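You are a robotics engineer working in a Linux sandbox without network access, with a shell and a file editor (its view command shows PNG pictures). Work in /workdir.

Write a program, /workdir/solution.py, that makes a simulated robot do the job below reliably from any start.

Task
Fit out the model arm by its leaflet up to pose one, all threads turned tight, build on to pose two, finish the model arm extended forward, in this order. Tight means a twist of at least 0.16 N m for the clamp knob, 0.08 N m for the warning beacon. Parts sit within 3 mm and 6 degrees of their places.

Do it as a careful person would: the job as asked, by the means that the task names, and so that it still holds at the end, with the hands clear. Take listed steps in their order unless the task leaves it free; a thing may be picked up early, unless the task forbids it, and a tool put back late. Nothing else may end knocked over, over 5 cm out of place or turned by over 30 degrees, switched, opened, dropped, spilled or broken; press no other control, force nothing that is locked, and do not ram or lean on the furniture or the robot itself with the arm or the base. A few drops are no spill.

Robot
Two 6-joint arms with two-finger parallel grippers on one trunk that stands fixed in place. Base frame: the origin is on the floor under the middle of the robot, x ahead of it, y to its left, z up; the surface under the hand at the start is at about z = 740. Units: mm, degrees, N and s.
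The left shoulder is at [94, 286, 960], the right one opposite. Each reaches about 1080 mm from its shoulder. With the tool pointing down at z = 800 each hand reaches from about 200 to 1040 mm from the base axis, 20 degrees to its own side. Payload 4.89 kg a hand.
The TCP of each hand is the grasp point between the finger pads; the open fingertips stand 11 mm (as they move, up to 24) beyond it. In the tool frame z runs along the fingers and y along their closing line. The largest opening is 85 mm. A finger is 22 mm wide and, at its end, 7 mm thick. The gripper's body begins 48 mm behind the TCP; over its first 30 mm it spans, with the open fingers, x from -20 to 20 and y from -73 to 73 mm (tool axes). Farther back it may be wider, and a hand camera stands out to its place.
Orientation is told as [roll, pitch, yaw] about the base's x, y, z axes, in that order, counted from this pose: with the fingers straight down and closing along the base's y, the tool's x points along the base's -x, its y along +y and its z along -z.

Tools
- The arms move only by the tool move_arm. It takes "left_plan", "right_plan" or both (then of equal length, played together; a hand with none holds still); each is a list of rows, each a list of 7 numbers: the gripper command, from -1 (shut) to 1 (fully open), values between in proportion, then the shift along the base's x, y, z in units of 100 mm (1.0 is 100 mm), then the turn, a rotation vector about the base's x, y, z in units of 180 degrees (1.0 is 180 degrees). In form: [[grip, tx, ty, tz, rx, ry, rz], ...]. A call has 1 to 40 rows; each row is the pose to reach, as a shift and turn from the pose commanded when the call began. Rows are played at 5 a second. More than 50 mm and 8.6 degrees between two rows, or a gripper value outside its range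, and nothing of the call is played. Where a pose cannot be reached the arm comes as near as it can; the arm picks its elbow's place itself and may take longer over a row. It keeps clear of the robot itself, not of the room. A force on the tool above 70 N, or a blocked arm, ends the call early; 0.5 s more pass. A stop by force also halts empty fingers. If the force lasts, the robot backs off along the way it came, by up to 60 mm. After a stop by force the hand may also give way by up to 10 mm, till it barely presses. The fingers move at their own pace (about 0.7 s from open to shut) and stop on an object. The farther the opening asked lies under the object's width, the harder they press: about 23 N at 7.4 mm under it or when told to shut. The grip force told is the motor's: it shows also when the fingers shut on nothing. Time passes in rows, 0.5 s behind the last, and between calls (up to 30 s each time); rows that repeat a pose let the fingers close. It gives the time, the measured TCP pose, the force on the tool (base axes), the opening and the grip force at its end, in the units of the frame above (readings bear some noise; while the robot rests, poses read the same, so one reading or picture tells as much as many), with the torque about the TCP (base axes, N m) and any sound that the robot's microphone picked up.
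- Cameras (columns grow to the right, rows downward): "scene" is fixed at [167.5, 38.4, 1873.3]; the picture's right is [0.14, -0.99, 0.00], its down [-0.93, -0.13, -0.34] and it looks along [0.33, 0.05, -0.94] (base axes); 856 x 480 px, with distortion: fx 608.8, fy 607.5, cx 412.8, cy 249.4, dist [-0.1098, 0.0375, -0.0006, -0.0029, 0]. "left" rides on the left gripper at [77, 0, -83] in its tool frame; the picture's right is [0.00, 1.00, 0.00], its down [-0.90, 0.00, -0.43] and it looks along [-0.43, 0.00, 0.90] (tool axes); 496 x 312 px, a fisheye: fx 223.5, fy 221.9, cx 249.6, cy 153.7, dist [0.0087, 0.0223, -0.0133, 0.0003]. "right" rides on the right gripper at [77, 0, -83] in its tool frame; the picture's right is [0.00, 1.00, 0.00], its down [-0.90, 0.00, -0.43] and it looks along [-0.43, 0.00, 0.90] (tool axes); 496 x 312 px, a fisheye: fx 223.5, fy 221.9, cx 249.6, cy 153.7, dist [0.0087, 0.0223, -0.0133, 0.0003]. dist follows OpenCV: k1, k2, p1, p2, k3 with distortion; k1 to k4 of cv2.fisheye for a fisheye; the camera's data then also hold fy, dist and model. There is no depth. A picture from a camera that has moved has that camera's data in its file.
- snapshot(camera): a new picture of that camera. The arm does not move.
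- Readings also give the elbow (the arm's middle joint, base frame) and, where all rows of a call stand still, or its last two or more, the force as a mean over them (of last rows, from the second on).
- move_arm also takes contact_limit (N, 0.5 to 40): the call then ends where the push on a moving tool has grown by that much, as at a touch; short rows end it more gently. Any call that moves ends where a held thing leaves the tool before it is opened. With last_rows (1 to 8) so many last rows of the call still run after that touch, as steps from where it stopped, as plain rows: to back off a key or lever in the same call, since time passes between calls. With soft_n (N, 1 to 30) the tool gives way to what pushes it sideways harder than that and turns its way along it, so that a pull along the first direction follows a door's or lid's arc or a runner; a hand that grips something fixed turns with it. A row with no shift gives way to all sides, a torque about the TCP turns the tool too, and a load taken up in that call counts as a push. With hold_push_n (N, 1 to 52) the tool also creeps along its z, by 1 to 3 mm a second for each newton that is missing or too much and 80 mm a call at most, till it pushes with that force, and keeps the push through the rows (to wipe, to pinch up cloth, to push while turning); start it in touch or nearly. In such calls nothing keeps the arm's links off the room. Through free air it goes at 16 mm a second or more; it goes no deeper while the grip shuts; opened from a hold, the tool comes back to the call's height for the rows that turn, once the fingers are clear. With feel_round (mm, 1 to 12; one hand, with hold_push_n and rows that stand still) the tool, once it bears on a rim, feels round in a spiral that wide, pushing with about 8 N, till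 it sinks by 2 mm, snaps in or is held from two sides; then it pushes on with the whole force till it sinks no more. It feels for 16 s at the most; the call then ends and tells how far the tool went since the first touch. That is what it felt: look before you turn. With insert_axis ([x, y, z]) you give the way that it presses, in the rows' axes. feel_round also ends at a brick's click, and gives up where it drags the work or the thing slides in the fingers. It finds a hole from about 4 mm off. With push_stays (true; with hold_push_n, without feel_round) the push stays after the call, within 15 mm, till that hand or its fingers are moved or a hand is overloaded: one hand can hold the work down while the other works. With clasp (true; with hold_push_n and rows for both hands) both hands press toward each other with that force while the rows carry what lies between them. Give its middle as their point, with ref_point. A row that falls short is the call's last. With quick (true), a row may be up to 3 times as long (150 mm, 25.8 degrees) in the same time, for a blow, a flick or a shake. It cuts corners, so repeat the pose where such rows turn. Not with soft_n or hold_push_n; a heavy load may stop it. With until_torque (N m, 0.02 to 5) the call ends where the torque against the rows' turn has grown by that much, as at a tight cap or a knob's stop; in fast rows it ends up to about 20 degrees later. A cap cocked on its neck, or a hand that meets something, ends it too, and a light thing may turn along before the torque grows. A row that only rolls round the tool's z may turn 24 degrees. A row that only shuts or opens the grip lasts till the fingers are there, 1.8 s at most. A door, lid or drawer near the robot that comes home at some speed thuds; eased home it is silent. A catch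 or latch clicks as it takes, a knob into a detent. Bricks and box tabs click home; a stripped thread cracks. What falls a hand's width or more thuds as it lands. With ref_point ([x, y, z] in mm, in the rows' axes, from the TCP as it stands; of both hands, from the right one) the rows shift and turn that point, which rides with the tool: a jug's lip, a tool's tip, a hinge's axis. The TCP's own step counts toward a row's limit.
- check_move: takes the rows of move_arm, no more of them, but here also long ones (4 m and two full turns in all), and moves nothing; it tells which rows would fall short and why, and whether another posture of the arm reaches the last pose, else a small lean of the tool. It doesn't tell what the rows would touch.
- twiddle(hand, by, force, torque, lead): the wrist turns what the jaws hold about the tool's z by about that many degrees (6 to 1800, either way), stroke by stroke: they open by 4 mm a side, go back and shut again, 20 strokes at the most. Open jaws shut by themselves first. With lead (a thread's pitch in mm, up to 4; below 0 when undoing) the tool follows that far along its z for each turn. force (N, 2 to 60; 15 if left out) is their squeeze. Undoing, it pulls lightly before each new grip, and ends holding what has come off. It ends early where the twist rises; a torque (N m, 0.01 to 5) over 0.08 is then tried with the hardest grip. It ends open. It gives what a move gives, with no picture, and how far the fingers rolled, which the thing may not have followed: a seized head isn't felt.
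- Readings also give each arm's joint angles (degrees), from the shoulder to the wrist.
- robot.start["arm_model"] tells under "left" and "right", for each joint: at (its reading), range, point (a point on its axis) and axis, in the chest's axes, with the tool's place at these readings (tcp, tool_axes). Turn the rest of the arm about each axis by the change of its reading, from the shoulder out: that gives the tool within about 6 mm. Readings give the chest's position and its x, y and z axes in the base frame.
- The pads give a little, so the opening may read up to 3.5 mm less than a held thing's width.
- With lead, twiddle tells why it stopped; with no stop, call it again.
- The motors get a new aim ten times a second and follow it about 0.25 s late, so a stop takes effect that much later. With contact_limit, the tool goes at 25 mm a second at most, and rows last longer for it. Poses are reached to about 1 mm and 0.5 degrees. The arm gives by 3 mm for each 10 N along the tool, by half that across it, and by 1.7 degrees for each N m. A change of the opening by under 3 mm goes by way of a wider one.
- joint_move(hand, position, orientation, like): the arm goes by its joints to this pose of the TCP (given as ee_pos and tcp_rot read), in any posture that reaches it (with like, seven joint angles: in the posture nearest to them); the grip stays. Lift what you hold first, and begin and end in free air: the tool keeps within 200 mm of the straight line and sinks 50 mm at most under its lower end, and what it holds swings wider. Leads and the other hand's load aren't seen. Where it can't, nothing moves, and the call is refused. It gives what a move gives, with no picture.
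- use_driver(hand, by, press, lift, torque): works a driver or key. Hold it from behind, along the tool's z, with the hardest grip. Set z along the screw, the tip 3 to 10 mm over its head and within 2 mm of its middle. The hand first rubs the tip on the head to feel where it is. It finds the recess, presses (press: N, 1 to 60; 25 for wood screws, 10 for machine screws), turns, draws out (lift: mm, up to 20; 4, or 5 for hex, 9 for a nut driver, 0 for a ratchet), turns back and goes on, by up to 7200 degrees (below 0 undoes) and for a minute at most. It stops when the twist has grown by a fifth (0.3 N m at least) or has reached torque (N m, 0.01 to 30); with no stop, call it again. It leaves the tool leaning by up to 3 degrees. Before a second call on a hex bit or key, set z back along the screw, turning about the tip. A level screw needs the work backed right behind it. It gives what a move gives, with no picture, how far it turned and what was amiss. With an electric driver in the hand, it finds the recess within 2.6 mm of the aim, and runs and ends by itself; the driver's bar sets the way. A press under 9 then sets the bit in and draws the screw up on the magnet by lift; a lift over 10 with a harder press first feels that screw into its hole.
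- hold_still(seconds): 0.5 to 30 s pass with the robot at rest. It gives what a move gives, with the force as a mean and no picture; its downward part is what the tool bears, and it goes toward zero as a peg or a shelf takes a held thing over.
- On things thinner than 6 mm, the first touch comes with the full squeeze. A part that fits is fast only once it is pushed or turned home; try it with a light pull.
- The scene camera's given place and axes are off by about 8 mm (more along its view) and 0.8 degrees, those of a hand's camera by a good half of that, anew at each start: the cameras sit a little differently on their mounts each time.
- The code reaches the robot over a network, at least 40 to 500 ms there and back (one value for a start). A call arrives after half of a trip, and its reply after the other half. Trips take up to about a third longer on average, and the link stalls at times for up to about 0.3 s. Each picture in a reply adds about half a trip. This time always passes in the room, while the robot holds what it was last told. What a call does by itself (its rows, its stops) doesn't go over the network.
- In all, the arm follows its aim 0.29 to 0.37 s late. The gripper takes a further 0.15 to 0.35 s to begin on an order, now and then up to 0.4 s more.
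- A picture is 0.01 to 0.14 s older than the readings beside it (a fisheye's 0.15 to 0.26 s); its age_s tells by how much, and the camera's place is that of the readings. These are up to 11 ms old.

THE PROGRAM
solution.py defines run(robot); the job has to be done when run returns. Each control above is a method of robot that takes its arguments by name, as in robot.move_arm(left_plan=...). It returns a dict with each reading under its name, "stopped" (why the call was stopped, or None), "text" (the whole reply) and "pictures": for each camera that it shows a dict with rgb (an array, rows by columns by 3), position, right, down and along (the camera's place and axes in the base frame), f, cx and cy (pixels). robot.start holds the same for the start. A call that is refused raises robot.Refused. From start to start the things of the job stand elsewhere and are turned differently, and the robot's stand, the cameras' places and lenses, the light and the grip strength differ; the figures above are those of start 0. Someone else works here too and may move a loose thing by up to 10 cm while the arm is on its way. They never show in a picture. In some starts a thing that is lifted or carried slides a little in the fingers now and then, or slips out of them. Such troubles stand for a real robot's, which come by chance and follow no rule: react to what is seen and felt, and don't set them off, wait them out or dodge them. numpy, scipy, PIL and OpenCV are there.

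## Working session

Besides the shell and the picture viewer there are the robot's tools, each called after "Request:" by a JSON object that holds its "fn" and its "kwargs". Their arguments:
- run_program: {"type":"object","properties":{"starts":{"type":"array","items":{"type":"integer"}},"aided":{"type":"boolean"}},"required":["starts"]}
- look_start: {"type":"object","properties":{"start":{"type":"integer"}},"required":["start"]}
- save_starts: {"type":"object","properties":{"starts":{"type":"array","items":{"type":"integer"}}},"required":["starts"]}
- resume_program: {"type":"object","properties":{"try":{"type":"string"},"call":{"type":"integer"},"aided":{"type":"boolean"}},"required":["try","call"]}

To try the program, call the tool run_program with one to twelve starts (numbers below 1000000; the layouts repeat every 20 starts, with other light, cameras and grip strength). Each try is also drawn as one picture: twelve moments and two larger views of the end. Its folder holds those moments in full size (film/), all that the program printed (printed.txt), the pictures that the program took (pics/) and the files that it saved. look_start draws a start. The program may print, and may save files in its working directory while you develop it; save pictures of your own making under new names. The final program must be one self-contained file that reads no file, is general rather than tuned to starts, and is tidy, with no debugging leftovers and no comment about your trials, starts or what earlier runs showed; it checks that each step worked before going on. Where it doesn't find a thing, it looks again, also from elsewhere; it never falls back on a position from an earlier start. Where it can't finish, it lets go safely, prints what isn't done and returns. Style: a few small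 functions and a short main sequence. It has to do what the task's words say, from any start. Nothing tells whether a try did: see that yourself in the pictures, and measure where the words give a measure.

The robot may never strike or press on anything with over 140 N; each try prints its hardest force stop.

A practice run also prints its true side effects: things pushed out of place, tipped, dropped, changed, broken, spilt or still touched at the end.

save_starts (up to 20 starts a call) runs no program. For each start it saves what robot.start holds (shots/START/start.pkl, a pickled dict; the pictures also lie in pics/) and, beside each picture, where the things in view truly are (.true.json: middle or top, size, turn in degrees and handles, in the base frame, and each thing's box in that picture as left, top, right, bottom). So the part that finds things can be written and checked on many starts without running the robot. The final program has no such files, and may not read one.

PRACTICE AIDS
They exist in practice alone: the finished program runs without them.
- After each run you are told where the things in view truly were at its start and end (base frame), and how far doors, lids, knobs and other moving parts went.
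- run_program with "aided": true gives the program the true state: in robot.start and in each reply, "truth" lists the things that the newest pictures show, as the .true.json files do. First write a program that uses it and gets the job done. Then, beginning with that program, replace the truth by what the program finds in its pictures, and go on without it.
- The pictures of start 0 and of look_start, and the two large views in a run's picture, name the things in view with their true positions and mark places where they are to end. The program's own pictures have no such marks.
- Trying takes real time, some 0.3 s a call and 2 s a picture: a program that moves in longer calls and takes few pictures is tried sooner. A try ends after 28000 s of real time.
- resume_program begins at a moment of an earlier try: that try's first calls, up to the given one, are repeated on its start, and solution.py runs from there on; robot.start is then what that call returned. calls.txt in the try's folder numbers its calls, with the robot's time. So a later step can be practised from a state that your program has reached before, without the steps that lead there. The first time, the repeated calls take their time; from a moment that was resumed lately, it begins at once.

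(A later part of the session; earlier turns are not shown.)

```bash
cd /workdir && cat src/d_tfit.py src/e_hand.py
```

```text
# ---------------------------------------------------------------- measuring by edges

HELD = 0.001  # the spread of a number that a fit is not to change


def outlines(view, bodies, others, pixels=2.5, keep=None):
    """For each body, points on its edges that the view shows and their directions, in the body's frame."""
    samples = []
    for pose, solids in bodies:
        eye = carry(np.linalg.inv(pose), [view.eye])[0]
        edges = [solid.outline(eye, pixels * np.linalg.norm(solid.middle - eye) / view.camera.focal[0])
                 for solid in solids if solid.colour]
        points, directions = (np.concatenate(lists) for lists in zip(*edges))
        placed = carry(pose, points)
        shown = view.pick_out(view.camera.lit, placed) & ~hidden([*bodies, *others, *view.gripper], view.eye, placed)
        shown &= keep(placed) if keep else True
        samples.append((points[shown], directions[shown]))
    return samples


def edge_normals(view, pose, points, directions):
    """The pixels of edge points, and the unit vectors across the edges in the picture."""
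    pixels = view.project(carry(pose, points))
    along = unit(view.project(carry(pose, points + 0.1 * directions)) - pixels)
    return pixels, along[..., ::-1] * (-1, 1)


def edge_strength(view, pixels, normals, steps):
    """How much the colour changes across the edges, at that many pixels beside them."""
    def colour(across, along):
        at = pixels[:, None] + across[:, None] * normals[:, None] + along * normals[:, None, ::-1] * (-1, 1)
        return cv2.remap(view.rgb, at.astype(np.float32), None, cv2.INTER_CUBIC)
    return np.linalg.norm(sum(colour(steps + 0.75, k) - colour(steps - 0.75, k) for k in (-0.7, 0, 0.7)) / 3, axis=2)


def find_edges(view, pixels, normals, reach):
    """The nearest strong edge across each pixel, and how far it may be trusted."""
    steps = np.arange(-reach - 0.25, reach + 0.3, 0.25)
    strength = edge_strength(view, pixels, normals, steps)
    before, here, after = strength[:, :-2], strength[:, 1:-1], strength[:, 2:]
    nearness = np.exp(-(steps[1:-1] / reach) ** 2)
    merit = np.where((here >= before) & (here > after), np.minimum(here, 80) * nearness, 0)
    best = np.arange(len(pixels)), merit.argmax(1)
    between = (before - after)[best] / np.minimum((before - 2 * here + after)[best], -1e-6)
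    trust = np.clip((here[best] - 7) / 25, 0, 1) * (merit[best] > 0)
    return pixels + (steps[1:-1][best[1]] + 0.125 * between.clip(-1, 1))[:, None] * normals, trust


def fit(views, place, spread, others=(), reaches=(4, 3, 2, 1.5, 1.5), stand=lambda x, view: view.pose, start=None,
        keep=None):
    """The numbers x, each expected within its spread of 0, that lay the edges of place(x) on those in the views.

    Also gives the share of the edges that were found there.
    """
    x = np.zeros(len(spread)) if start is None else np.array(start, float)
    prior = 2.0 / np.square(spread)
    for reach in reaches:
        bodies, seen = place(x), []
        for view in views:
            view = view.moved(stand(x, view))
            for index, (points, directions) in enumerate(outlines(view, bodies, others, keep=keep)):
                if len(points):
                    pixels, normals = edge_normals(view, bodies[index][0], points, directions)
                    seen.append((view, index, points, normals, *find_edges(view, pixels, normals, reach)))
        if not seen:
            return x, 0.0

        def misses(x):
            placed = place(x)
            return np.concatenate([((view.project(carry(placed[index][0], points), stand(x, view)) - found)
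                                    * normals).sum(1) for view, index, points, normals, found, _ in seen])

        trust, miss = np.concatenate([entry[-1] for entry in seen]), misses(x)
        slopes = np.transpose([(misses(x + step) - miss) / 0.01 for step in 0.01 * np.eye(len(x))])
        change = np.zeros(len(x))
        for _ in range(10):
            weighted = slopes.T * trust / (1 + ((miss + slopes @ change) / (0.25 * reach)) ** 2)
            change = -np.linalg.solve(weighted @ slopes + np.diag(prior), weighted @ miss + prior * x)
        x = x + change
    return x, np.mean((trust > 0) & (abs(miss + slopes @ change) < 1))


def edge_scores(views, bodies, motions, others=(), beside=(0,)):
    """For each small motion of the bodies, how strong their edges show there or some pixels beside, from 0 to 1."""
    total, count = np.zeros(len(motions)), 10
    for view in views:
        for (pose, _), (points, directions) in zip(bodies, outlines(view, bodies, others, pixels=4)):
            for chunk in np.array_split(np.arange(len(motions)), len(motions) // 40 + 1) if len(points) else ():
                pixels, normals = edge_normals(view, motions[chunk] @ pose, points, directions)
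                strength = edge_strength(view, pixels.reshape(-1, 2), normals.reshape(-1, 2), np.array(beside))
                total[chunk] += np.tanh(strength.max(1) / 30).reshape(len(chunk), -1).sum(1)
            count += len(points)
    return total / count


def best_edges(views, solids, poses, shifts, others=()):
    """Of the poses, each with each shift, the one where the solids' edges show best: its score and it."""
    scores = np.array([edge_scores(views, [(pose, solids)], shifted(np.eye(4), shifts), others) for pose in poses])
    which, shift = np.unravel_index(scores.argmax(), scores.shape)
    return scores.max(), shifted(poses[which], shifts[shift])


def calibrate(world, views, reaches, joint_spread):
    """Fit the base, its joints, the cameras' mounts and the offset between the arms to the views."""
    cameras = list(dict.fromkeys(view.camera for view in views))

    def base(x):
        return frame(x[:3]) @ world.base @ spin(x[3])

    def angles(x):
        return {name: angle + change for (name, angle), change in zip(world.angles.items(), x[4:8])}

    def mounting(x, camera):
        index = cameras.index(camera)
        return x[11 + 6 * index:17 + 6 * index], x[8:11] * index

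    spread = [15, 15, 3, 5] + [joint_spread] * 4 + [0.7] * 3 + [3, 3, 7, 0.4, 0.4, 0.4] * 2
    x, share = fit(views, lambda x: world.model(base(x), **angles(x)), spread, reaches=reaches,
                   stand=lambda x, view: view.camera.pose(view.told, *mounting(x, view.camera)),
                   start=np.r_[np.zeros(8), cameras[1].shift, cameras[0].mount, cameras[1].mount])
    world.base, world.angles = base(x), angles(x)
    for camera in cameras:
        camera.mount, camera.shift = mounting(x, camera)
    return share


def nudged(part, pose, shift=(0, 0, 0), turn=(0, 0, 0)):
    """The part's pose, shifted and turned about its centre along the outer axes."""
    centre = carry(pose, [part.centre])[0]
    return frame(centre + shift, turn) @ frame(-centre) @ pose


def shows(views, part, pose, others):
    """How well the colours agree with the part being there."""
    return match(views, [(pose, part.solids)], np.zeros((1, 3)), others)[0]


def square_turn(view, pose, height):
    """How far a small square at that height on the axis of the pose is turned, by the directions of its edges."""
    steps = np.arange(-10, 10.1, 0.25)
    points = grid(steps, steps, [height])
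    pixels = view.project(carry(pose, points)).reshape(len(steps), -1, 2).astype(np.float32)
    along_x, along_y = np.gradient(cv2.GaussianBlur(cv2.remap(view.rgb, pixels, None, cv2.INTER_CUBIC)[..., 1], (0, 0), 1.2))
    slopes = (along_x + 1j * along_y).ravel()[np.hypot(*points.T[:2]) < 9.5]
    return np.angle((abs(slopes) ** 2 * np.exp(4j * np.angle(slopes))).sum(), deg=True) / 4


def shows_bore(view, pose):
    """Whether the underside of a part in this pose shows as a dark spot in a lighter ring."""
    spot, ring = (np.median(view.pick_out(view.rgb, carry(pose, np.c_[circle(radius), np.zeros(32)])).sum(1))
                  for radius in (1.5, 9))
    return spot < 0.85 * ring


def search_loose(world, part, views, rests=()):
    """Correct the pose of a loose part that is known to some 10 mm, and that may lie in any of these ways."""
    others, spot, found = world.bodies(part), frame((*part.place[:2], world.floor(part.place))), []
    for poses in [spot @ part.headings(rest, part.centre) for rest in rests] or [[part.pose]]:
        pose = best_match(views, lambda pose: [(pose, part.solids)], poses, 12, others)[1]
        yaws = range(-45, 45, 5) if not part.round or abs(pose[2, 2]) < 0.99 else [0]
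        poses = [nudged(part, pose, turn=(0, 0, yaw)) for yaw in yaws]
        score, pose = best_edges(views, part.solids, poses, grid(range(-5, 6), range(-5, 6), [0]), others)
        found.append((score * shows(views, part, pose, others), pose))
    part.pose = max(found, key=lambda pair: pair[0])[1]


def measure_loose(world, part, views):
    """Measure a loose part that is known to 2 mm; tells whether the last of the views shows it."""
    others, pose, floor = world.bodies(part), part.pose, world.floor(part.place)

    def placed(x):
        return part.resting(nudged(part, pose, (*x[:2], 0), (0, 0, x[3])) @ frame(turn=(0, x[4], 0)), floor + x[2])

    lying = abs(pose[2, 2]) < 0.99
    spread = (2, 2, 0.5, 25 if lying or not part.round else HELD, 5 if part.dropped and lying else HELD)
    x, share = fit(views, lambda x: [(placed(x), part.solids)], spread, others, reaches=(5, 4, 3, 2, 1.5, 1.5))
    part.pose = placed(x)
    if part.round and part.folds and part.pose[2, 2] > 0.9:
        view = max(views, key=lambda view: (view.eye - part.pose[:3, 3])[2] / np.linalg.norm(view.eye - part.pose[:3, 3]) ** 2)
        part.pose = part.pose @ spin(square_turn(view, part.pose, part.corners[:, 2].max()))
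    return share > 0.4 and shows(views[-1:], part, part.pose, others) > 0.64


def measure_held(part, grip, view):
    """Where a held part is in the tool frame now: it may have slid or turned between the pads."""
    def held(x):
        return [(view.tool @ nudged(part, grip, x[:3], (0, x[3], 0)), part.solids)]

    def merits(x, slides=np.zeros((1, 3))):
        return edge_scores([view], held(x), shifted(np.eye(4), slides @ view.tool[:3, :3].T), beside=(-0.6, 0.6))

    steps, turns = np.arange(-8, 8.1, 0.8), np.arange(-21, 22, 3)
    slides = grid(steps, [0], steps)
    table = np.array([merits((0, 0, 0, turn), slides) - 0.003 * abs(turn) for turn in turns])
    turn, slide = np.unravel_index((table - 0.004 * np.linalg.norm(slides, axis=1)).argmax(), table.shape)
    stayed = fit([view], held, (0.7, 0.3, 0.7, 0.7), reaches=(3, 2, 1.5, 1.5))[0]
    slid = fit([view], held, (4, 0.3, 4, 6), reaches=(2, 1.5, 1.5), start=[*slides[slide], turns[turn]])[0]
    return np.linalg.inv(view.tool) @ held(slid if merits(slid) > merits(stayed) + 0.13 else stayed)[0][0]


def fit_model(world, views, spread, **options):
    """The joint angles and the base's place, each corrected within its spread to what the views show."""
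    def state(x):
        return dict(zip(JOINTS, x[:4] + list(world.angles.values())), base=frame(x[4:]) @ world.base)

    return state(fit(views, lambda x: world.model(**state(x)), spread, **options)[0])


def measure_joints(world, views):
    """Measure the joint angles, however far off they are; the small wrist's by the last view, which is side-on."""
    changes = np.arange(-34, 34.1, 0.5)
    for joint in JOINTS:
        poses = np.array([world.links(**{joint: world.angles[joint] + change})[joint] for change in changes])
        motions = poses @ np.linalg.inv(world.links()[joint])
        scores = edge_scores(views, world.model(beyond=joint), motions, world.model())
        world.angles[joint] += changes[np.argmax(scores - 0.006 * np.minimum(abs(changes), 15))]
    for showing, spread in ((views, (3, 3, 3, 3, 1, 1, 1)), (views[-1:], (HELD, HELD, HELD, 5, 1, 1, 1))):
        state = fit_model(world, showing, spread)
        world.angles = {joint: state[joint] for joint in JOINTS}


def measure_seat(world, part, views):
    """The part's seat as these views show it, by the edges near it alone.

    The wrist's seats show from above, which tells less of their height than the joint angles do.
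    """
    spread = (1, HELD, HELD, HELD, 1.5, 1.5, HELD) if part.link == "wrist" else (1, 1, 1, 3, 1.5, 1.5, 1.5)
    middle, reach = world.seat(part)[:3, 3], 80 if part.link == "base" else 50
    state = fit_model(world, views, spread, reaches=(4, 3, 2, 1.5, 1.5, 1.2),
                      keep=lambda points: np.linalg.norm(points - middle, axis=1) < reach)
    return world.links(**state)[part.link] @ part.seat


def measure_seated(world, part, views):
    """How far the part stands off its seat; None if it isn't there."""
    seat = world.seat(part)
    others = [body for body in world.model() if body[1] is not part.solids]
    pose = best_edges(views, part.solids, [seat], np.outer(np.arange(-3, part.depth + 4), seat[:3, 2]), others)[1]
    x, share = fit(views, lambda x: [(pose @ frame(x), part.solids)], (0.7, 0.7, 3), others)
    pose = pose @ frame(x)
    return (pose - seat)[:3, 3] @ seat[:3, 2] if share > 0.4 and shows(views, part, pose, others) > 0.5 else None
# ---------------------------------------------------------------- a hand

HIGH = 380.0  # above the table, clear of the upright model


class Hand:
    """One arm with its gripper and camera."""

    def __init__(self, robot, side, world):
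        self.robot, self.side, self.world = robot, side, world
        self.arm = Kinematics(side, robot.start)
        self.camera = Camera(robot.start["pictures"][side])
        self.reading, self.sounds = robot.start, []
        self.opening = WIDEST
        self.held = self.grip = None  # a part, and its pose in the tool frame
        self.bias = self.read("ee_pos") - View(robot.start["pictures"][side], self.camera, WIDEST).tool[:3, 3]
        self.goal, self.aim = self.pose, self.told  # where the hand was sent last, and what it was told for that
        self.allowance = np.zeros(6)  # for the arm's error

    def read(self, name):
        return np.array(self.reading[f"{self.side}_{name}"], float)

    @property
    def told(self):
        return tool_pose(self.read("ee_pos"), *self.read("tcp_rot"))

    @property
    def pose(self):
        return shifted(self.told, self.camera.shift - self.bias)

    @property
    def gap(self):
        return float(min(self.read("finger_gap"), WIDEST))

    @property
    def holding(self):
        return self.held is not None and self.opening == 0 and self.gap > self.held.width(self.grip[1, :3]) - 6

    def call(self, tool, **arguments):
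        """Use one of the robot's tools; tells why it was stopped, if it was."""
        try:
            self.reading = getattr(self.robot, tool)(**arguments)
        except self.robot.Refused as refusal:
            raise Trouble(f"{tool} was refused: {refusal}") from refusal
        self.sounds += [line for line in self.reading["text"].splitlines() if line.startswith("heard")]
        if self.reading["stopped"] or tool == "twiddle":
            self.goal, self.aim, self.allowance = self.pose, self.told, np.zeros(6)
        return self.reading["stopped"]

    def look(self):
        self.call("hold_still", seconds=0.5)
        view = View(self.robot.snapshot(camera=self.side)["pictures"][self.side], self.camera, self.gap)
        self.bias += 0.3 * (self.pose - view.tool)[:3, 3]
        return view

    def play(self, poses, openings=None, **options):
        """One row for each pose. The rows allow for the arm's present error, most of which outlasts a short move."""
        if np.linalg.norm(self.read("wrist_force")) < 4:
            self.allowance = steps_between(self.aim, self.told) * 75 / (100 + distance_between(self.pose, poses[-1]))
        steps = steps_between(self.aim, shifted(poses, self.bias - self.camera.shift)) - self.allowance
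        grips = 2 * np.broadcast_to(self.opening if openings is None else openings, len(poses)) / WIDEST - 1
        rows = np.c_[grips, steps / np.repeat((100, 180), 3)]
        stopped = self.call("move_arm", **{f"{self.side}_plan": rows.tolist()}, **options)
        if not stopped:
            self.goal, self.aim = poses[-1], stepped(self.aim, steps[-1])
        return stopped

    def follow(self, path, step=40.0, turn=7.5, **options):
        """Move through the poses in rows of even pace; tells why it was stopped, if it was."""
        path = np.array([self.goal, *path])
        lengths = distance_between(path[:-1], path[1:])
        marks = np.r_[0, np.cumsum(np.maximum(lengths / step, angle_between(path[:-1], path[1:]) / turn) + 1e-6)]
        times = np.linspace(0, marks[-1], int(marks[-1]) + 2)[1:]
        rows = np.tile(np.eye(4), (len(times), 1, 1))
        rows[:, :3, 3] = np.transpose([np.interp(times, marks, path[:, k, 3]) for k in range(3)])
        rows[:, :3, :3] = Slerp(marks, Rotation.from_matrix(path[:, :3, :3]))(times).as_matrix()
        for chunk in np.array_split(rows, (len(rows) + 19) // 20):
            stopped = self.play(np.r_[chunk, chunk[-1:]], **options)
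            if stopped:
                return stopped
        return None

    def open(self, opening):
        self.opening = float(np.clip(opening, 0, WIDEST))
        self.play(self.goal[None])

    def room(self, poses, gap, bodies, load=()):
        """For each pose, the room round each ball of the arm and of its load, and the slack of its joints."""
        joints, links = self.arm.solve(poses)
        balls = np.r_[gripper_balls(gap), np.reshape(load, (-1, 4))]
        placed = np.dstack([carry(poses, balls[:, :3]), np.tile(balls[:, 3], (len(poses), 1))])
        return self.world.room(np.concatenate([placed, links], 1), bodies), self.arm.slack(joints)

    def ways(self, start, end):
        """Lists of poses to pass through: straight, or away from the model, over it and in front of it."""
        ends, base = np.array([start, end]), self.world.base[:3, 3]
        ways = [[start, end]]
        for away, height, front in itertools.product((0, 50), (0, 110, 180, 260, HIGH), (1000, -150, -260)):
            cleared = shifted(ends, away * unit((ends[:, :3, 3] - base) * (1, 1, 0)))
            raised = shifted(cleared, np.outer(np.maximum(base[2] + height - ends[:, 2, 3], 0), (0, 0, 1)))
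            drawn = shifted(raised, np.outer(np.minimum(base[0] + front - cleared[:, 0, 3], 0), (1, 0, 0)))
            ways += [[start, *drawn, end], [start, cleared[0], raised[0], *drawn, raised[1], cleared[1], end]]
        lengths = [sum(distance_between(*pair) for pair in itertools.pairwise(way)).round() for way in ways]
        return [ways[index] for index in np.unique(lengths, return_index=True)[1]]

    def route(self, end):
        """The shortest roomy path to the pose, or else the roomiest; None if there is none."""
        start, bodies = self.pose, self.world.bodies(self.held)
        solids = self.held.solids if self.held else ()
        load = [(*carry(self.grip, [solid.middle])[0], 0.8 * solid.radius) for solid in solids]
        ends = np.array([start, end])
        margins = self.room(ends, self.gap, bodies, load)[0].min(1) - 1
        most, roomiest = min(margins.min(), 5), None
        for way in self.ways(start, end):
            path = np.concatenate([self.arm.sweep(*pair) for pair in itertools.pairwise(way)])
            room, slack = self.room(path, self.gap, bodies, load)
            wanted = np.minimum((margins + 0.05 * distance_between(path[:, None], ends)).min(1), 14)
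            if slack.min() > -2 and (room.min(1) > wanted).all():
                return path
            if slack.min() > -2 and room.min() > most:
                most, roomiest = room.min() + 0.5, path
        return roomiest

    def reach_any(self, poses):
        """Go to the first of the poses that there is a way to; gives that way, or None."""
        path = next((path for path in map(self.route, poses) if path is not None), None)
        if path is not None:
            self.go(path)
        return path

    def travel(self, *poses):
        """Go to one of the poses; where there is no way from here, try from roomier places nearby."""
        for _ in range(4):
            if self.reach_any(poses) is not None:
                return
            nearby = shifted(self.pose, 60 * grid((-1, 0, 1), (0, -1, 1), (1, 0)))
            room = self.room(nearby, self.gap, self.world.bodies(self.held))[0].min(1)
            self.reach_any(nearby[np.argsort(-room, kind="stable")])
        raise Trouble(f"the {self.side} hand has no clear way")

    def go(self, path, **options):
        """Follow a path that should be free."""
        stopped = self.follow(path, **options)
        if stopped or distance_between(self.pose, path[-1]) > 14:
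            raise Trouble(f"the {self.side} hand was held up: {stopped or 'out of reach'}")

    def park(self):
        self.travel(tool_pose((430, 500 * self.arm.sign, self.world.table + HIGH)))

    def look_at(self, target, pitch, yaw=0, distance=210, part=None):
        """A view of the target, from as near to that direction as is clear and as lets the loose part there show."""
        choices = grid(range(-60, 21, 10), range(-90, 91, 15), (0, 40, 90, 150))
        costs = abs(choices - (pitch, yaw, 0)) @ (1, 0.5, 0.3)
        choices, costs = choices[costs.argsort()[:250]], np.sort(costs)[:250]
        poses = np.array([tool_pose(target, 0, *choice[:2]) for choice in choices])
        sights = unit(CAMERA_MOUNT[:3, 2] - 0.15 * CAMERA_MOUNT[:3, 1]) * (distance + choices[:, 2:])
        poses = poses @ shifted(np.eye(4), -sights - CAMERA_MOUNT[:3, 3])
        room, slack = self.room(poses, self.gap, self.world.bodies(self.held))
        clear = np.flatnonzero((room.min(1) > 20) & (slack > 5))
        if part:
            others, marks = self.world.bodies(part), carry(part.pose, part.corners[::5])
            costs[clear] += [200 * hidden(others, eye, marks).mean() for eye in (poses[clear] @ CAMERA_MOUNT)[:, :3, 3]]
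        self.travel(*poses[sorted(clear, key=costs.item)[:6]])
        return self.look()
```

```bash
cd /workdir && cat src/f_plan.py
```

```text
# ---------------------------------------------------------------- choosing grips

SPARE = 14.0  # how much wider than a thing the fingers open to take it
LOOSE = 8.0  # and to leave it
APPROACH = 70.0  # from how far they come in a straight line
DROP = 4.0  # from how high a part is let go if the fingers cannot come lower
STROKE = 115  # of the wrist on a thread
PITCH = 1.25  # of the threads
LEAD_IN = 4.5  # how far a threaded part slides on before its thread takes
UP = np.array([0.0, 0.0, 1.0])


def closings(part, directions):
    """The tool's yaw and the part's width along each of these directions in the part that is level."""
    for direction in directions:
        x, y, z = part.pose[:3, :3] @ direction
        if abs(z) < 0.13:
            yield np.degrees(np.arctan2(-x, y)), part.width(direction)


def crosswise(part, step):
    return closings(part, [spin(turn)[:3, 1] for turn in range(0, 360, step if part.round else 90)])


def grasps(part):
    """Tool poses that grip the part deeply across its axis, with the fingertips just off the table."""
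    middle = carry(part.pose, [(0, 0, part.middle)])[0]
    height = max(middle[2] - 9, part.foot(part.pose) + 2.5)
    poses = []
    for (yaw, width), lean in itertools.product(crosswise(part, 15), range(-55, 56, 5)):
        aside = np.clip(lean / 4, -9, 9)
        tip = (*middle[:2], height + (11 - abs(aside)) * abs(np.sin(np.radians(lean))))
        poses.append(tool_pose(tip, 0, lean, yaw) @ frame((aside, 0, -fingertip(width))))
    return np.array(poses).reshape(-1, 4, 4)


def pinches(part):
    """Tool poses that grip the part with the very tips, to tip it over or to get it out of a tight place."""
    points = carry(part.pose, [(0, 0, part.middle), (0, 0, (part.middle + part.centre[2]) / 2)])
    holds = [*itertools.product(points, crosswise(part, 45)), *itertools.product([part.place], closings(part, (UP, -UP)))]
    return np.array([tool_pose(point, 0, lean, yaw) @ frame((aside, 0, 4 - fingertip(width)))
                     for point, (yaw, width) in holds for aside in (-6, -3, 0, 3, 6)
                     for lean in (-65, -55, -45, -35, -20, 0, 20, 35, 45, 55, 65)]).reshape(-1, 4, 4)


def strain(hand, paths, gap, bodies):
    """For each row of tool poses, a cost that grows near things and near joint limits; infinite if it is blocked."""
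    slack = hand.arm.slack(hand.arm.solve(paths.reshape(-1, 4, 4))[0]).reshape(paths.shape[:2]).min(1)
    costs = np.where(slack > 0, np.maximum(20 - slack, 0) / 5, np.inf)
    reached = np.flatnonzero(slack > 0)
    if len(reached):
        room = hand.room(paths[reached].reshape(-1, 4, 4), gap, bodies)[0].reshape(len(reached), paths.shape[1], -1)
        costs[reached] += np.square(np.maximum(14 - room.min(1), 0)).sum(1) / 150
        costs[reached[room.min((1, 2)) < 0.5]] = np.inf
    return costs


def awkwardness(poses):
    """A cost that favours a tool that points down, with its camera towards the robot."""
    return 10 * (1 + poses[..., 2, 2]) + 1 - poses[..., 1, 1]


def approaches(tools):
    return np.stack([backed(tools, distance) for distance in (0, 20, 45, APPROACH)], 1)


def deliveries(tools, way_out, threaded):
    """The poses that each tool pose is reached through along the way out, and turned through on a thread."""
    poses = [shifted(tools, way_out * distance) for distance in (0, 15, 40, APPROACH)]
    if threaded:
        poses += [shifted(tools, way_out * height) @ spin(angle) for angle in range(0, STROKE + 6, 15) for height in (0, 8)]
    return np.stack(poses, 1)


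def choose_grip(hands, part, tools, bodies, goals, way_out=UP, threaded=False):
    """The best hand and grip to bring the part to one of the goals, with that goal's index; None if none will do."""
    grips = np.linalg.inv(tools) @ part.pose
    ends = goals @ np.linalg.inv(grips)[:, None]
    widths = part.width(grips[:, 1, :3]).round(-1)
    best, choice = np.inf, None
    for hand, width in itertools.product(hands, set(widths)):
        alike = np.flatnonzero(widths == width)
        width = part.width(grips[alike[0], 1, :3])
        taking = np.full(len(tools), np.inf)
        taking[alike] = strain(hand, approaches(tools[alike]), width + SPARE, bodies) + awkwardness(tools[alike])
        usable = np.isfinite(taking)[:, None] & (ends[..., 2, 2] < (-0.999 if threaded else -0.3))
        if not usable.any():
            continue
        _, first, same = np.unique(ends[usable].round(1) + 0.0, return_index=True, return_inverse=True, axis=0)
        paths = deliveries(ends[usable][first], way_out, threaded)
        costs = strain(hand, paths, width + (SPARE if threaded else LOOSE), bodies)[same] + awkwardness(ends[usable])
        grasp, goal = np.nonzero(usable)
        costs += taking[grasp] - hand.arm.sign * (part.pose[1, 3] + goals[0, 1, 3]) / 600
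        if costs.min() < best:
            best, choice = costs.min(), (hand, grips[grasp[costs.argmin()]], goal[costs.argmin()])
    return choice


def resting_places(world, part):
    """Sets of poses for the part at a free spot on the table, the best first.

    Best is the usual way up. Any other way it is to point elsewhere each time, till a grip can right it.
    """
    def poses(rest, yaws):
        return np.concatenate([spot @ spin(yaw) @ rest @ part.alike() for yaw in yaws])

    spot, (usual, *others), any_way = frame(world.free_spot(part)), part.rests, range(0, 360, 45)
    return ([poses(usual, any_way)] + [poses(rest, [90 + 135 * part.moves]) for rest in others[:1]]
            + [poses(rest, any_way) for rest in others])


def choose_move(hands, part, aside=False, ignored=()):
    """A hand, a grip and the part's turn on its seat; None if no grip will do.

    There is no turn if the part is to go aside, or must first be laid down better.
    """
    world = hands[0].world
    seat, bodies = world.seat(part), world.bodies(part, *ignored)
    peg_unseen = part.round and part.folds and part.pose[2, 2] < 0.9  # a square peg's turn shows from above only
    if part.perched or not (aside or peg_unseen):
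        turns = np.eye(4)[None] if part.perched else part.alike()
        choice = choose_grip(hands, part, grasps(part), bodies, seat @ turns, seat[:3, 2], bool(part.torque))
        if choice:
            return *choice[:2], turns[choice[2]]
    for goals in () if part.perched else resting_places(world, part):
        for grips, height in ((grasps, 0), (pinches, 0), (pinches, DROP)):
            choice = choose_grip(hands, part, grips(part), bodies, shifted(goals, UP * height))
            if choice:
                return *choice[:2], None
    return None


def need_move(hands, part, aside=False):
    move = choose_move(hands, part, aside)
    if move is None:
        raise Trouble(f"no grip takes the {part.name}")
    return move


def in_the_way(hands, part):
    """The loose parts round this one or round its seat, nearest first, if they make the work on it harder."""
    def ease(ignored):
        move = choose_move(hands, part, ignored=ignored)
        return 0 if move is None else 1 if move[2] is None else 2

    world = hands[0].world
    ends = np.array([part.place, world.seat(part)[:3, 3]])
    apart = {other: np.linalg.norm(other.place - ends, axis=1).min() for other in world.lying(part)}
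    near = sorted((other for other in apart if apart[other] < 110), key=apart.get)
    return near if near and (now := ease(())) < 2 and ease(near) > now else []


def choose_rest(hand):
    """The best pose to let go of the held part in."""
    bodies, places = hand.world.bodies(hand.held), resting_places(hand.world, hand.held)
    for goals, height in [*itertools.product(places, (0, DROP)), *itertools.product(places, [15])]:
        tools = shifted(goals @ np.linalg.inv(hand.grip), UP * height)
        costs = strain(hand, deliveries(tools, UP, False), hand.gap + LOOSE, bodies) + awkwardness(tools)
        if np.isfinite(costs.min()):
            return shifted(goals[costs.argmin()], UP * height)
    raise Trouble(f"there is no place for the {hand.held.name}")


# To turn a joint: the link that is held, its middle along the hinge, distances along it, its thickness and its width.
HOLDS = {"waist": ("shoulder", -5, (45, 55), 20, 46.5), "shoulder": ("shoulder", -5, (55, 65), 20, 45.5),
         "elbow": ("elbow", 15, (45, 55), 17.4, 37), "wrist": ("wrist", 15, (29, 32), None, 36)}


def choose_hold(hands, joint, angle):
    """The best hand and grip to turn a joint to the angle, with the link's width there.

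    The fingers close on the link's narrow sides, so that they can twist it without levering on the joints below.
    For the waist they must lie nearly flat on them, or they would slip round the link's corners.
    """
    world = hands[0].world
    link, middle, distances, thickness, breadth = HOLDS[joint]
    stages = [{joint: stage} for stage in np.linspace(world.angles[joint], angle, 5)]
    best, choice = np.inf, None
    for hand, skew in itertools.product(hands, (0, -10, 10) if joint == "waist" else (0, -25, 25, -35, 35, -45, 45)):
        width = np.dot(abs(spin(skew)[1, :2]), (thickness, breadth)) if thickness else breadth
        holds = np.array([spin(skew) @ tool_pose((0, 0, distance), 0, lean - 90) @ spin(flip)
                          for distance in distances for lean in (0, 10, 20, 35) for flip in (0, 180)])
        holds = shifted(backed(holds, fingertip(width) - 15), (middle, 0, 0))
        costs = np.full(len(holds), abs(skew) / 12 if thickness else 0.0)
        for stage in stages:
            tools = world.links(**stage)[link] @ holds
            paths = approaches(tools) if stage in (stages[0], stages[-1]) else tools[:, None]
            costs += (strain(hand, paths, width + SPARE, world.bodies(**stage)) + 0.3 * awkwardness(tools)) / len(stages)
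        if costs.min() < best:
            best, choice = costs.min(), (hand, holds[costs.argmin()], width)
    if choice is None:
        raise Trouble(f"no grip turns the {joint}")
    return choice
```

```bash
cd /workdir && cat src/g_job.py
```

```text
# ---------------------------------------------------------------- the bench

class Bench:
    """The two hands and what they know. One hand works while the other waits aside."""

    def __init__(self, robot):
        self.world = World(table=740.0)
        self.hands = [Hand(robot, side, self.world) for side in ("left", "right")]
        self.hand = self.hands[0]

    def use(self, hand):
        if hand is not self.hand:
            self.hand.park()
            self.hand = hand
        return hand

    def overview(self, lines=(700, 500)):
        """Views of the whole table from high up."""
        views = []
        for hand in sorted(self.hands, key=lambda hand: hand is not self.hand):
            self.use(hand).open(WIDEST)
            for x, y in ((lines[1], 350), (lines[0], 350), (lines[0], 110), (lines[1], 110)):
                hand.travel(tool_pose((x, y * hand.arm.sign + 25, self.world.table + HIGH)))
                views.append(hand.look())
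        return views

    def survey(self):
        """Find the model and what stands round it, and learn how the cameras sit on the hands."""
        world = self.world
        for hand in self.hands:
            hand.go([shifted(hand.pose, (0, 0, world.table + HIGH - hand.pose[2, 3]))])
        self.hands[1].park()
        views = self.overview()
        base = spot_base(world, views)
        if base is None:
            views += self.overview(lines=(800, 400))
            base = spot_base(world, views)
        if base is None:
            raise Trouble("the model arm is nowhere to be seen")
        world.base = base
        calibrate(world, views, (6, 4, 3, 2), joint_spread=HELD)
        map_clutter(world, views)
        spot_parts(world, views)
        for hand in reversed(self.hands):
            side = hand.arm.sign
            for height, aside, pitch, yaw in ((190, 0, -60, 0), (50, 0, -40, 0), (10, 90, -30, -60), (10, 90, 10, -30)):
                target = carry(world.base, [(0, 25 + aside * side, height)])[0]
                views.append(self.use(hand).look_at(target, pitch, yaw * side, distance=190))
        if calibrate(world, views, (4, 3, 2, 1.5, 1.5), joint_spread=1) < 0.5:
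            raise Trouble("the model arm does not look as it should")

    def find_again(self, part):
        """Look over the table anew for all loose parts, from other places too if this one doesn't show."""
        views = []
        for lines in ((700, 500), (790, 400)):
            views += self.overview(lines)
            spot_parts(self.world, views)
            if part.pose is not None:
                return
            part.dropped = True
        raise Trouble(f"the {part.name} is nowhere to be seen")

    def inspect(self, target):
        """Views of a place on the model from above and from the front; they also give its joint angles."""
        views = [self.hand.look_at(target, -10), self.hand.look_at(target, -50)]
        measure_joints(self.world, views)
        return views

    def check_seat(self, part, fast):
        """See whether the part is home on its seat, stands off it or is gone, and note which."""
        seat, part.fitted = self.world.seat(part), True
        proud = measure_seated(self.world, part, self.inspect(seat[:3, 3]))
        part.fitted = fast and proud is not None and proud < 2
        part.perched = not part.fitted and proud is not None and proud > -2.5
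        part.pose = self.world.seat(part) @ frame((0, 0, proud)) if part.perched else None
        for twin in self.world.loose():
            twin.dropped |= twin.solids is part.solids and not (part.fitted or part.perched)


# ---------------------------------------------------------------- taking a part and letting it go

def tell_ends(hand, part, view):
    """Only its bore tells the ends of a knob or an encoder apart: look at one of them, if this view doesn't."""
    x, y, z = part.pose[:3, 2]
    if abs(z) < 0.5:
        view = hand.look_at(part.place, -35, (np.degrees(np.arctan2(y, x)) + 90) % 180 - 90, 165, part)
    ways = part.pose, part.pose @ frame(2 * part.centre, (180, 0, 0))
    facing, averted = sorted(ways, key=lambda pose: pose[:3, 2] @ (view.eye - part.place))
    part.pose = facing if shows_bore(view, facing) else averted


def size_up(bench, part, aside):
    """Measure the part from above with the hand that is to take it, and from the side if need be; gives the views."""
    world, place = bench.world, part.place
    move = choose_move(bench.hands, part, aside)
    hand = bench.use(move[0] if move else bench.hands[int(place[1] < 0)])
    views = [hand.look_at(place, 10, distance=165, part=part)]
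    if not part.dropped:
        search_loose(world, part, views)
    if part.dropped or not measure_loose(world, part, views):
        views.insert(0, hand.look_at(place, -25, -60 * hand.arm.sign, 165, part))
        search_loose(world, part, views, part.rests)
        if not measure_loose(world, part, views):
            part.pose = None
            part.not_at.append(place)
            raise Trouble(f"the {part.name} is not where it was")
    if part.plain:
        tell_ends(hand, part, views[-1])
    return views


def still_there(hand, part, views):
    """Measure the part once more between the open fingers, unless other things hide it there."""
    view = hand.look()
    covered = hidden(hand.world.bodies(part), view.eye, carry(part.pose, part.corners)).mean()
    return covered > 0.2 or measure_loose(hand.world, part, [*views, view])


def take(hand, part, grip, views=()):
    """Come down on the part and grip it. Given views of it, first see that it is still there."""
    width = part.width(grip[1, :3])
    hand.open(width + SPARE)
    hand.travel(backed(part.pose @ np.linalg.inv(grip), APPROACH))
    touched = hand.follow([part.pose @ np.linalg.inv(grip)], contact_limit=6)
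    if not touched and (not views or still_there(hand, part, views)):
        tool = part.pose @ np.linalg.inv(grip)
        hand.follow([tool])
        hand.open(0)
        if abs(hand.gap - width) < 3.5:
            hand.held, hand.grip = part, shifted(grip, (np.linalg.inv(hand.pose) @ tool)[:3, 3] * (1, 0, 1))
            return
        if hand.gap > width:  # it stands on an edge: tip it over
            hand.follow([shifted(hand.goal, 10 * UP) @ frame(turn=(20, 0, 0))], contact_limit=8)
    hand.open(width + SPARE)
    hand.follow([backed(hand.pose, APPROACH)])
    part.pose, part.perched = None, False
    raise Trouble(f"the {part.name} was not between the fingers")


def pick_up(bench, part, aside=False):
    """Measure the part, grip it and lift it. Gives the grip and the turn that it is to have on its seat, if any."""
    views = size_up(bench, part, aside)
    hand, grip, turn = need_move(bench.hands, part, aside)
    take(bench.use(hand), part, grip, views)
    hand.go([backed(hand.goal, APPROACH)])
    return grip, turn


def check_held(hand):
    """Make sure that the part is still in the fingers, and follow it if it slid."""
    view = hand.look()
    if not hand.holding:
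        raise Trouble(f"the {hand.held.name} slipped out of the fingers")
    hand.grip = measure_held(hand.held, hand.grip, view)


def leave(hand, way_out):
    """Open the fingers and draw them off the part."""
    part, hand.held = hand.held, None
    hand.open(part.width(hand.grip[1, :3]) + LOOSE)
    hand.follow([shifted(hand.pose, way_out * APPROACH)])


def lay_down(hand):
    """Put the held part on a free spot of the table."""
    part, pose = hand.held, choose_rest(hand)
    hand.travel(shifted(pose @ np.linalg.inv(hand.grip), UP * APPROACH))
    check_held(hand)
    tool = pose @ np.linalg.inv(hand.grip)
    if not hand.follow([shifted(tool, UP * 5)], contact_limit=4):
        hand.follow([shifted(tool, -2 * UP)], step=1, contact_limit=3)
    part.pose, part.perched = part.resting(pose, hand.world.table), False
    part.moves += 1
    leave(hand, UP)


def free_hand(bench):
    """Put down what the hand still holds after trouble; of a part that it lost, see whether it is on its seat."""
    hand, part = bench.hand, bench.hand.held
    if hand.holding:
        lay_down(hand)
        bench.inspect(bench.world.seat(part)[:3, 3])
    elif part:
        hand.held, part.pose = None, None
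        bench.check_seat(part, fast=False)


# ---------------------------------------------------------------- putting a part on

def sight_seat(hand, tool):
    """Measure the held part's seat, with the hand turned as it will be there, so that errors cancel."""
    world, part = hand.world, hand.held
    seat, bodies, views = world.seat(part), world.bodies(part), []
    marks = carry(seat, np.c_[circle(14, 8), np.full(8, part.depth + 1)])
    approach = shifted(tool, APPROACH * seat[:3, 2])
    hand.travel(approach)
    for side in (-1, 1):
        offsets = grid((-30, 0, -55, 30), (30 * side, 55 * side, 0), (10, -20, -50))
        poses = approach @ shifted(np.eye(4), offsets)
        covered = [hidden([*bodies, (pose, gripper_solids(hand.gap)), (pose @ hand.grip, part.solids)],
                          (pose @ CAMERA_MOUNT)[:3, 3], marks).sum() for pose in poses]
        room, slack = hand.room(poses, hand.gap, bodies)
        costs = 20 * np.array(covered) + distance_between(poses, tool) - 0.8 * abs(offsets[:, 1]).clip(0, 35)
        path = hand.reach_any([poses[k] for k in costs.argsort() if room[k].min() > 12 and slack[k] > 0][:4])
        if path is not None:
            views.append(hand.look())
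            views[-1].load = [(views[-1].tool @ hand.grip, part.solids)]
            hand.go([*path[::-1], approach])
    return measure_seat(world, part, views)


def standing_off(hand, seat):
    return (hand.pose @ hand.grip - seat)[:3, 3] @ seat[:3, 2]


def engage(hand, seat):
    """Set the held part on its peg or into its socket, feeling round for it with light touches; gives the seat."""
    part = hand.held

    def tool(height, aside=(0, 0)):
        return seat @ frame((*aside, height)) @ np.linalg.inv(hand.grip)

    hand.go([tool(APPROACH), tool(part.depth + 14)])
    check_held(hand)
    hand.follow([tool(part.depth + 7), tool(part.depth + 3)], step=4, contact_limit=4)
    touch = 4.5 if part.link == "wrist" else 6.5
    for aside in [(0, 0), (0, 0), *(circle(2.4, 8) if part.misses % 2 else circle(1.2, 6))]:
        hand.follow([tool(part.depth + 1.5, aside), tool(part.depth - 4.5, aside)], step=0.6, contact_limit=touch)
        if 0.9 < part.depth - standing_off(hand, seat) < 2.6:  # caught in the chamfer
            hand.follow([shifted(hand.pose, -3.5 * seat[:3, 2])], step=0.6, contact_limit=touch + 4)
        if not hand.holding:
            break
        if part.depth - standing_off(hand, seat) > (1.8 if part.torque else 2.6):
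            return seat
        hand.follow([shifted(hand.pose, 3 * seat[:3, 2])])
        if part.link == "wrist":  # so far out, each touch lets the model sag a little
            seat = shifted(seat, -0.2 * UP)
    hand.follow([tool(APPROACH)])
    part.misses += 1
    raise Trouble(f"the {part.name} does not go on")


def press_home(hand, seat):
    """Push the part on, harder each time, till it clicks; failing that, it must stand a light pull."""
    part, way_out = hand.held, seat[:3, 2]
    for force in (8, 13, 22):
        hand.follow([shifted(hand.goal, -way_out * (standing_off(hand, seat) + force / 4))], step=1, contact_limit=force)
        if any("snap" in sound for sound in hand.sounds):
            return True
    hand.follow([hand.pose])
    if hand.follow([shifted(hand.pose, 6 * way_out)], step=0.6, contact_limit=8):
        return True
    hand.follow([shifted(hand.pose, APPROACH * way_out)])
    raise Trouble(f"the {part.name} does not click home")


def tighten(hand, seat, grip):
    """Run the part down its thread in a grip so light that it slips at the end, then twist it; tells if it is tight."""
    part, width = hand.held, hand.gap
    run = np.clip(standing_off(hand, seat), 0.1, part.depth - LEAD_IN)
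    hand.follow([shifted(hand.goal, -UP * (standing_off(hand, seat) - run + 1))], step=0.6, contact_limit=3)
    hand.open(width + LOOSE)
    angles = np.linspace(0, STROKE, 6)
    for height in np.arange(run, 0, -PITCH * STROKE / 360):
        start = shifted(seat @ np.linalg.inv(grip), UP * height)
        if hand.play(np.array([start @ spin(angle) for angle in (0, *angles, *angles[::-1])]),
                     [hand.opening] + [width - 2] * 6 + [hand.opening] * 6):
            hand.open(hand.opening)
            hand.go(hand.arm.sweep(hand.pose, start))
    for _ in range(int(run / PITCH * 360 / STROKE) + 5):
        stopped = hand.call("twiddle", hand=hand.side, by=STROKE, force=25, torque=part.torque, lead=PITCH)
        if stopped:
            return "twist" in stopped
        hand.go(hand.arm.sweep(hand.pose, start))
    return False


def fit_part(bench, part):
    """Bring the part onto its seat and drive it home; one that lies badly is only laid down better."""
    if part.perched:
        hand, grip, _ = need_move(bench.hands, part)
        take(bench.use(hand), part, grip)
        seat = bench.world.seat(part)
    else:
        grip, turn = pick_up(bench, part)
        hand = bench.hand
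        if turn is None:
            return lay_down(hand)
        seat = sight_seat(hand, bench.world.seat(part) @ turn @ np.linalg.inv(hand.grip)) @ turn
        hand.sounds.clear()
        seat = engage(hand, seat)
    fast = tighten(hand, seat, grip) if part.torque else press_home(hand, seat)
    leave(hand, seat[:3, 2])
    bench.check_seat(part, fast)
    if not part.fitted:
        raise Trouble(f"the {part.name} is not home")


def turn_joint(bench, joint, angle):
    """Take the link beyond the joint and swing it to the angle."""
    world, link = bench.world, HOLDS[joint][0]
    if abs(world.angles[joint] - angle) < 20:  # a small error may have been misjudged from afar
        bench.inspect(world.links()[link][:3, 3])
        if abs(world.angles[joint] - angle) < NEAR_ENOUGH:
            return
    hand, hold, width = choose_hold(bench.hands, joint, angle)
    tool = world.links()[link] @ hold
    bench.use(hand).open(width + SPARE)
    hand.travel(backed(tool, APPROACH))
    if not hand.follow([tool], contact_limit=8):
        hand.open(0)
        stages = np.linspace(world.angles[joint], angle + np.copysign(1.5, angle - world.angles[joint]), 30)
        hand.follow([world.links(**{joint: stage})[link] @ hold for stage in stages], step=8, turn=3)
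        world.angles[joint] += turn_between(tool, hand.pose) @ world.links()[joint][:3, :3] @ JOINTS[joint][1]
        hand.open(width + SPARE)
    hand.follow([backed(hand.pose, APPROACH)])
    bench.inspect(world.links()[link][:3, 3])


# ---------------------------------------------------------------- the job

STEPS = ["rear clamp knob", "front clamp knob", "red motor", "stop button", "warning beacon", ("waist", 0),
         "yellow motor", "white encoder", ("shoulder", 60), "green motor", "orange encoder",  # pose one
         ("elbow", 60), "blue motor",  # pose two
         ("wrist", -30), "force sensor", "model hand"]  # extended forward


def undone(world, steps):
    """What these steps ask for and isn't so: joints to turn, then parts to fit."""
    pose = {**START_POSE, **dict(step for step in steps if step not in world.parts)}
    return ([(joint, angle) for joint, angle in pose.items() if abs(world.angles[joint] - angle) >= NEAR_ENOUGH]
            + [step for step in steps if step in world.parts and not world.parts[step].fitted])


def work_on(bench, step):
    """Fit a part or turn a joint, unless something has to be moved aside first."""
    world, part = bench.world, bench.world.parts.get(step)
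    if part and part.pose is None:
        bench.find_again(part)
    obstacles = in_the_way(bench.hands, part) if part else world.in_the_lane() if step[0] == "shoulder" else []
    movable = next((other for other in obstacles if choose_move(bench.hands, other, aside=True)), None)
    if movable:
        pick_up(bench, movable, aside=True)
        lay_down(bench.hand)
    elif part:
        fit_part(bench, part)
    else:
        turn_joint(bench, *step)


def work_through(bench, steps, attempts=12):
    """Do and redo the steps till they all hold."""
    for _ in range(attempts):
        try:
            free_hand(bench)
            if undone(bench.world, steps):
                work_on(bench, undone(bench.world, steps)[0])
            if not undone(bench.world, steps):
                return
        except Trouble as trouble:
            print(f"Trying again: {trouble}.")
    raise Trouble("one step does not work out")


def withdraw(bench):
    """Put down what is still held and take the hand away from the model."""
    for action in (lambda: free_hand(bench), bench.hand.park) * 2:
        try:
            action()
        except Trouble as trouble:
            print(f"While withdrawing: {trouble}.")


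def run(robot):
    bench = Bench(robot)
    try:
        bench.survey()
        for count in range(len(STEPS)):
            work_through(bench, STEPS[:count + 1])
    except Trouble as trouble:
        print(f"Giving up: {trouble}. Not done: {undone(bench.world, STEPS)}")
    withdraw(bench)
```

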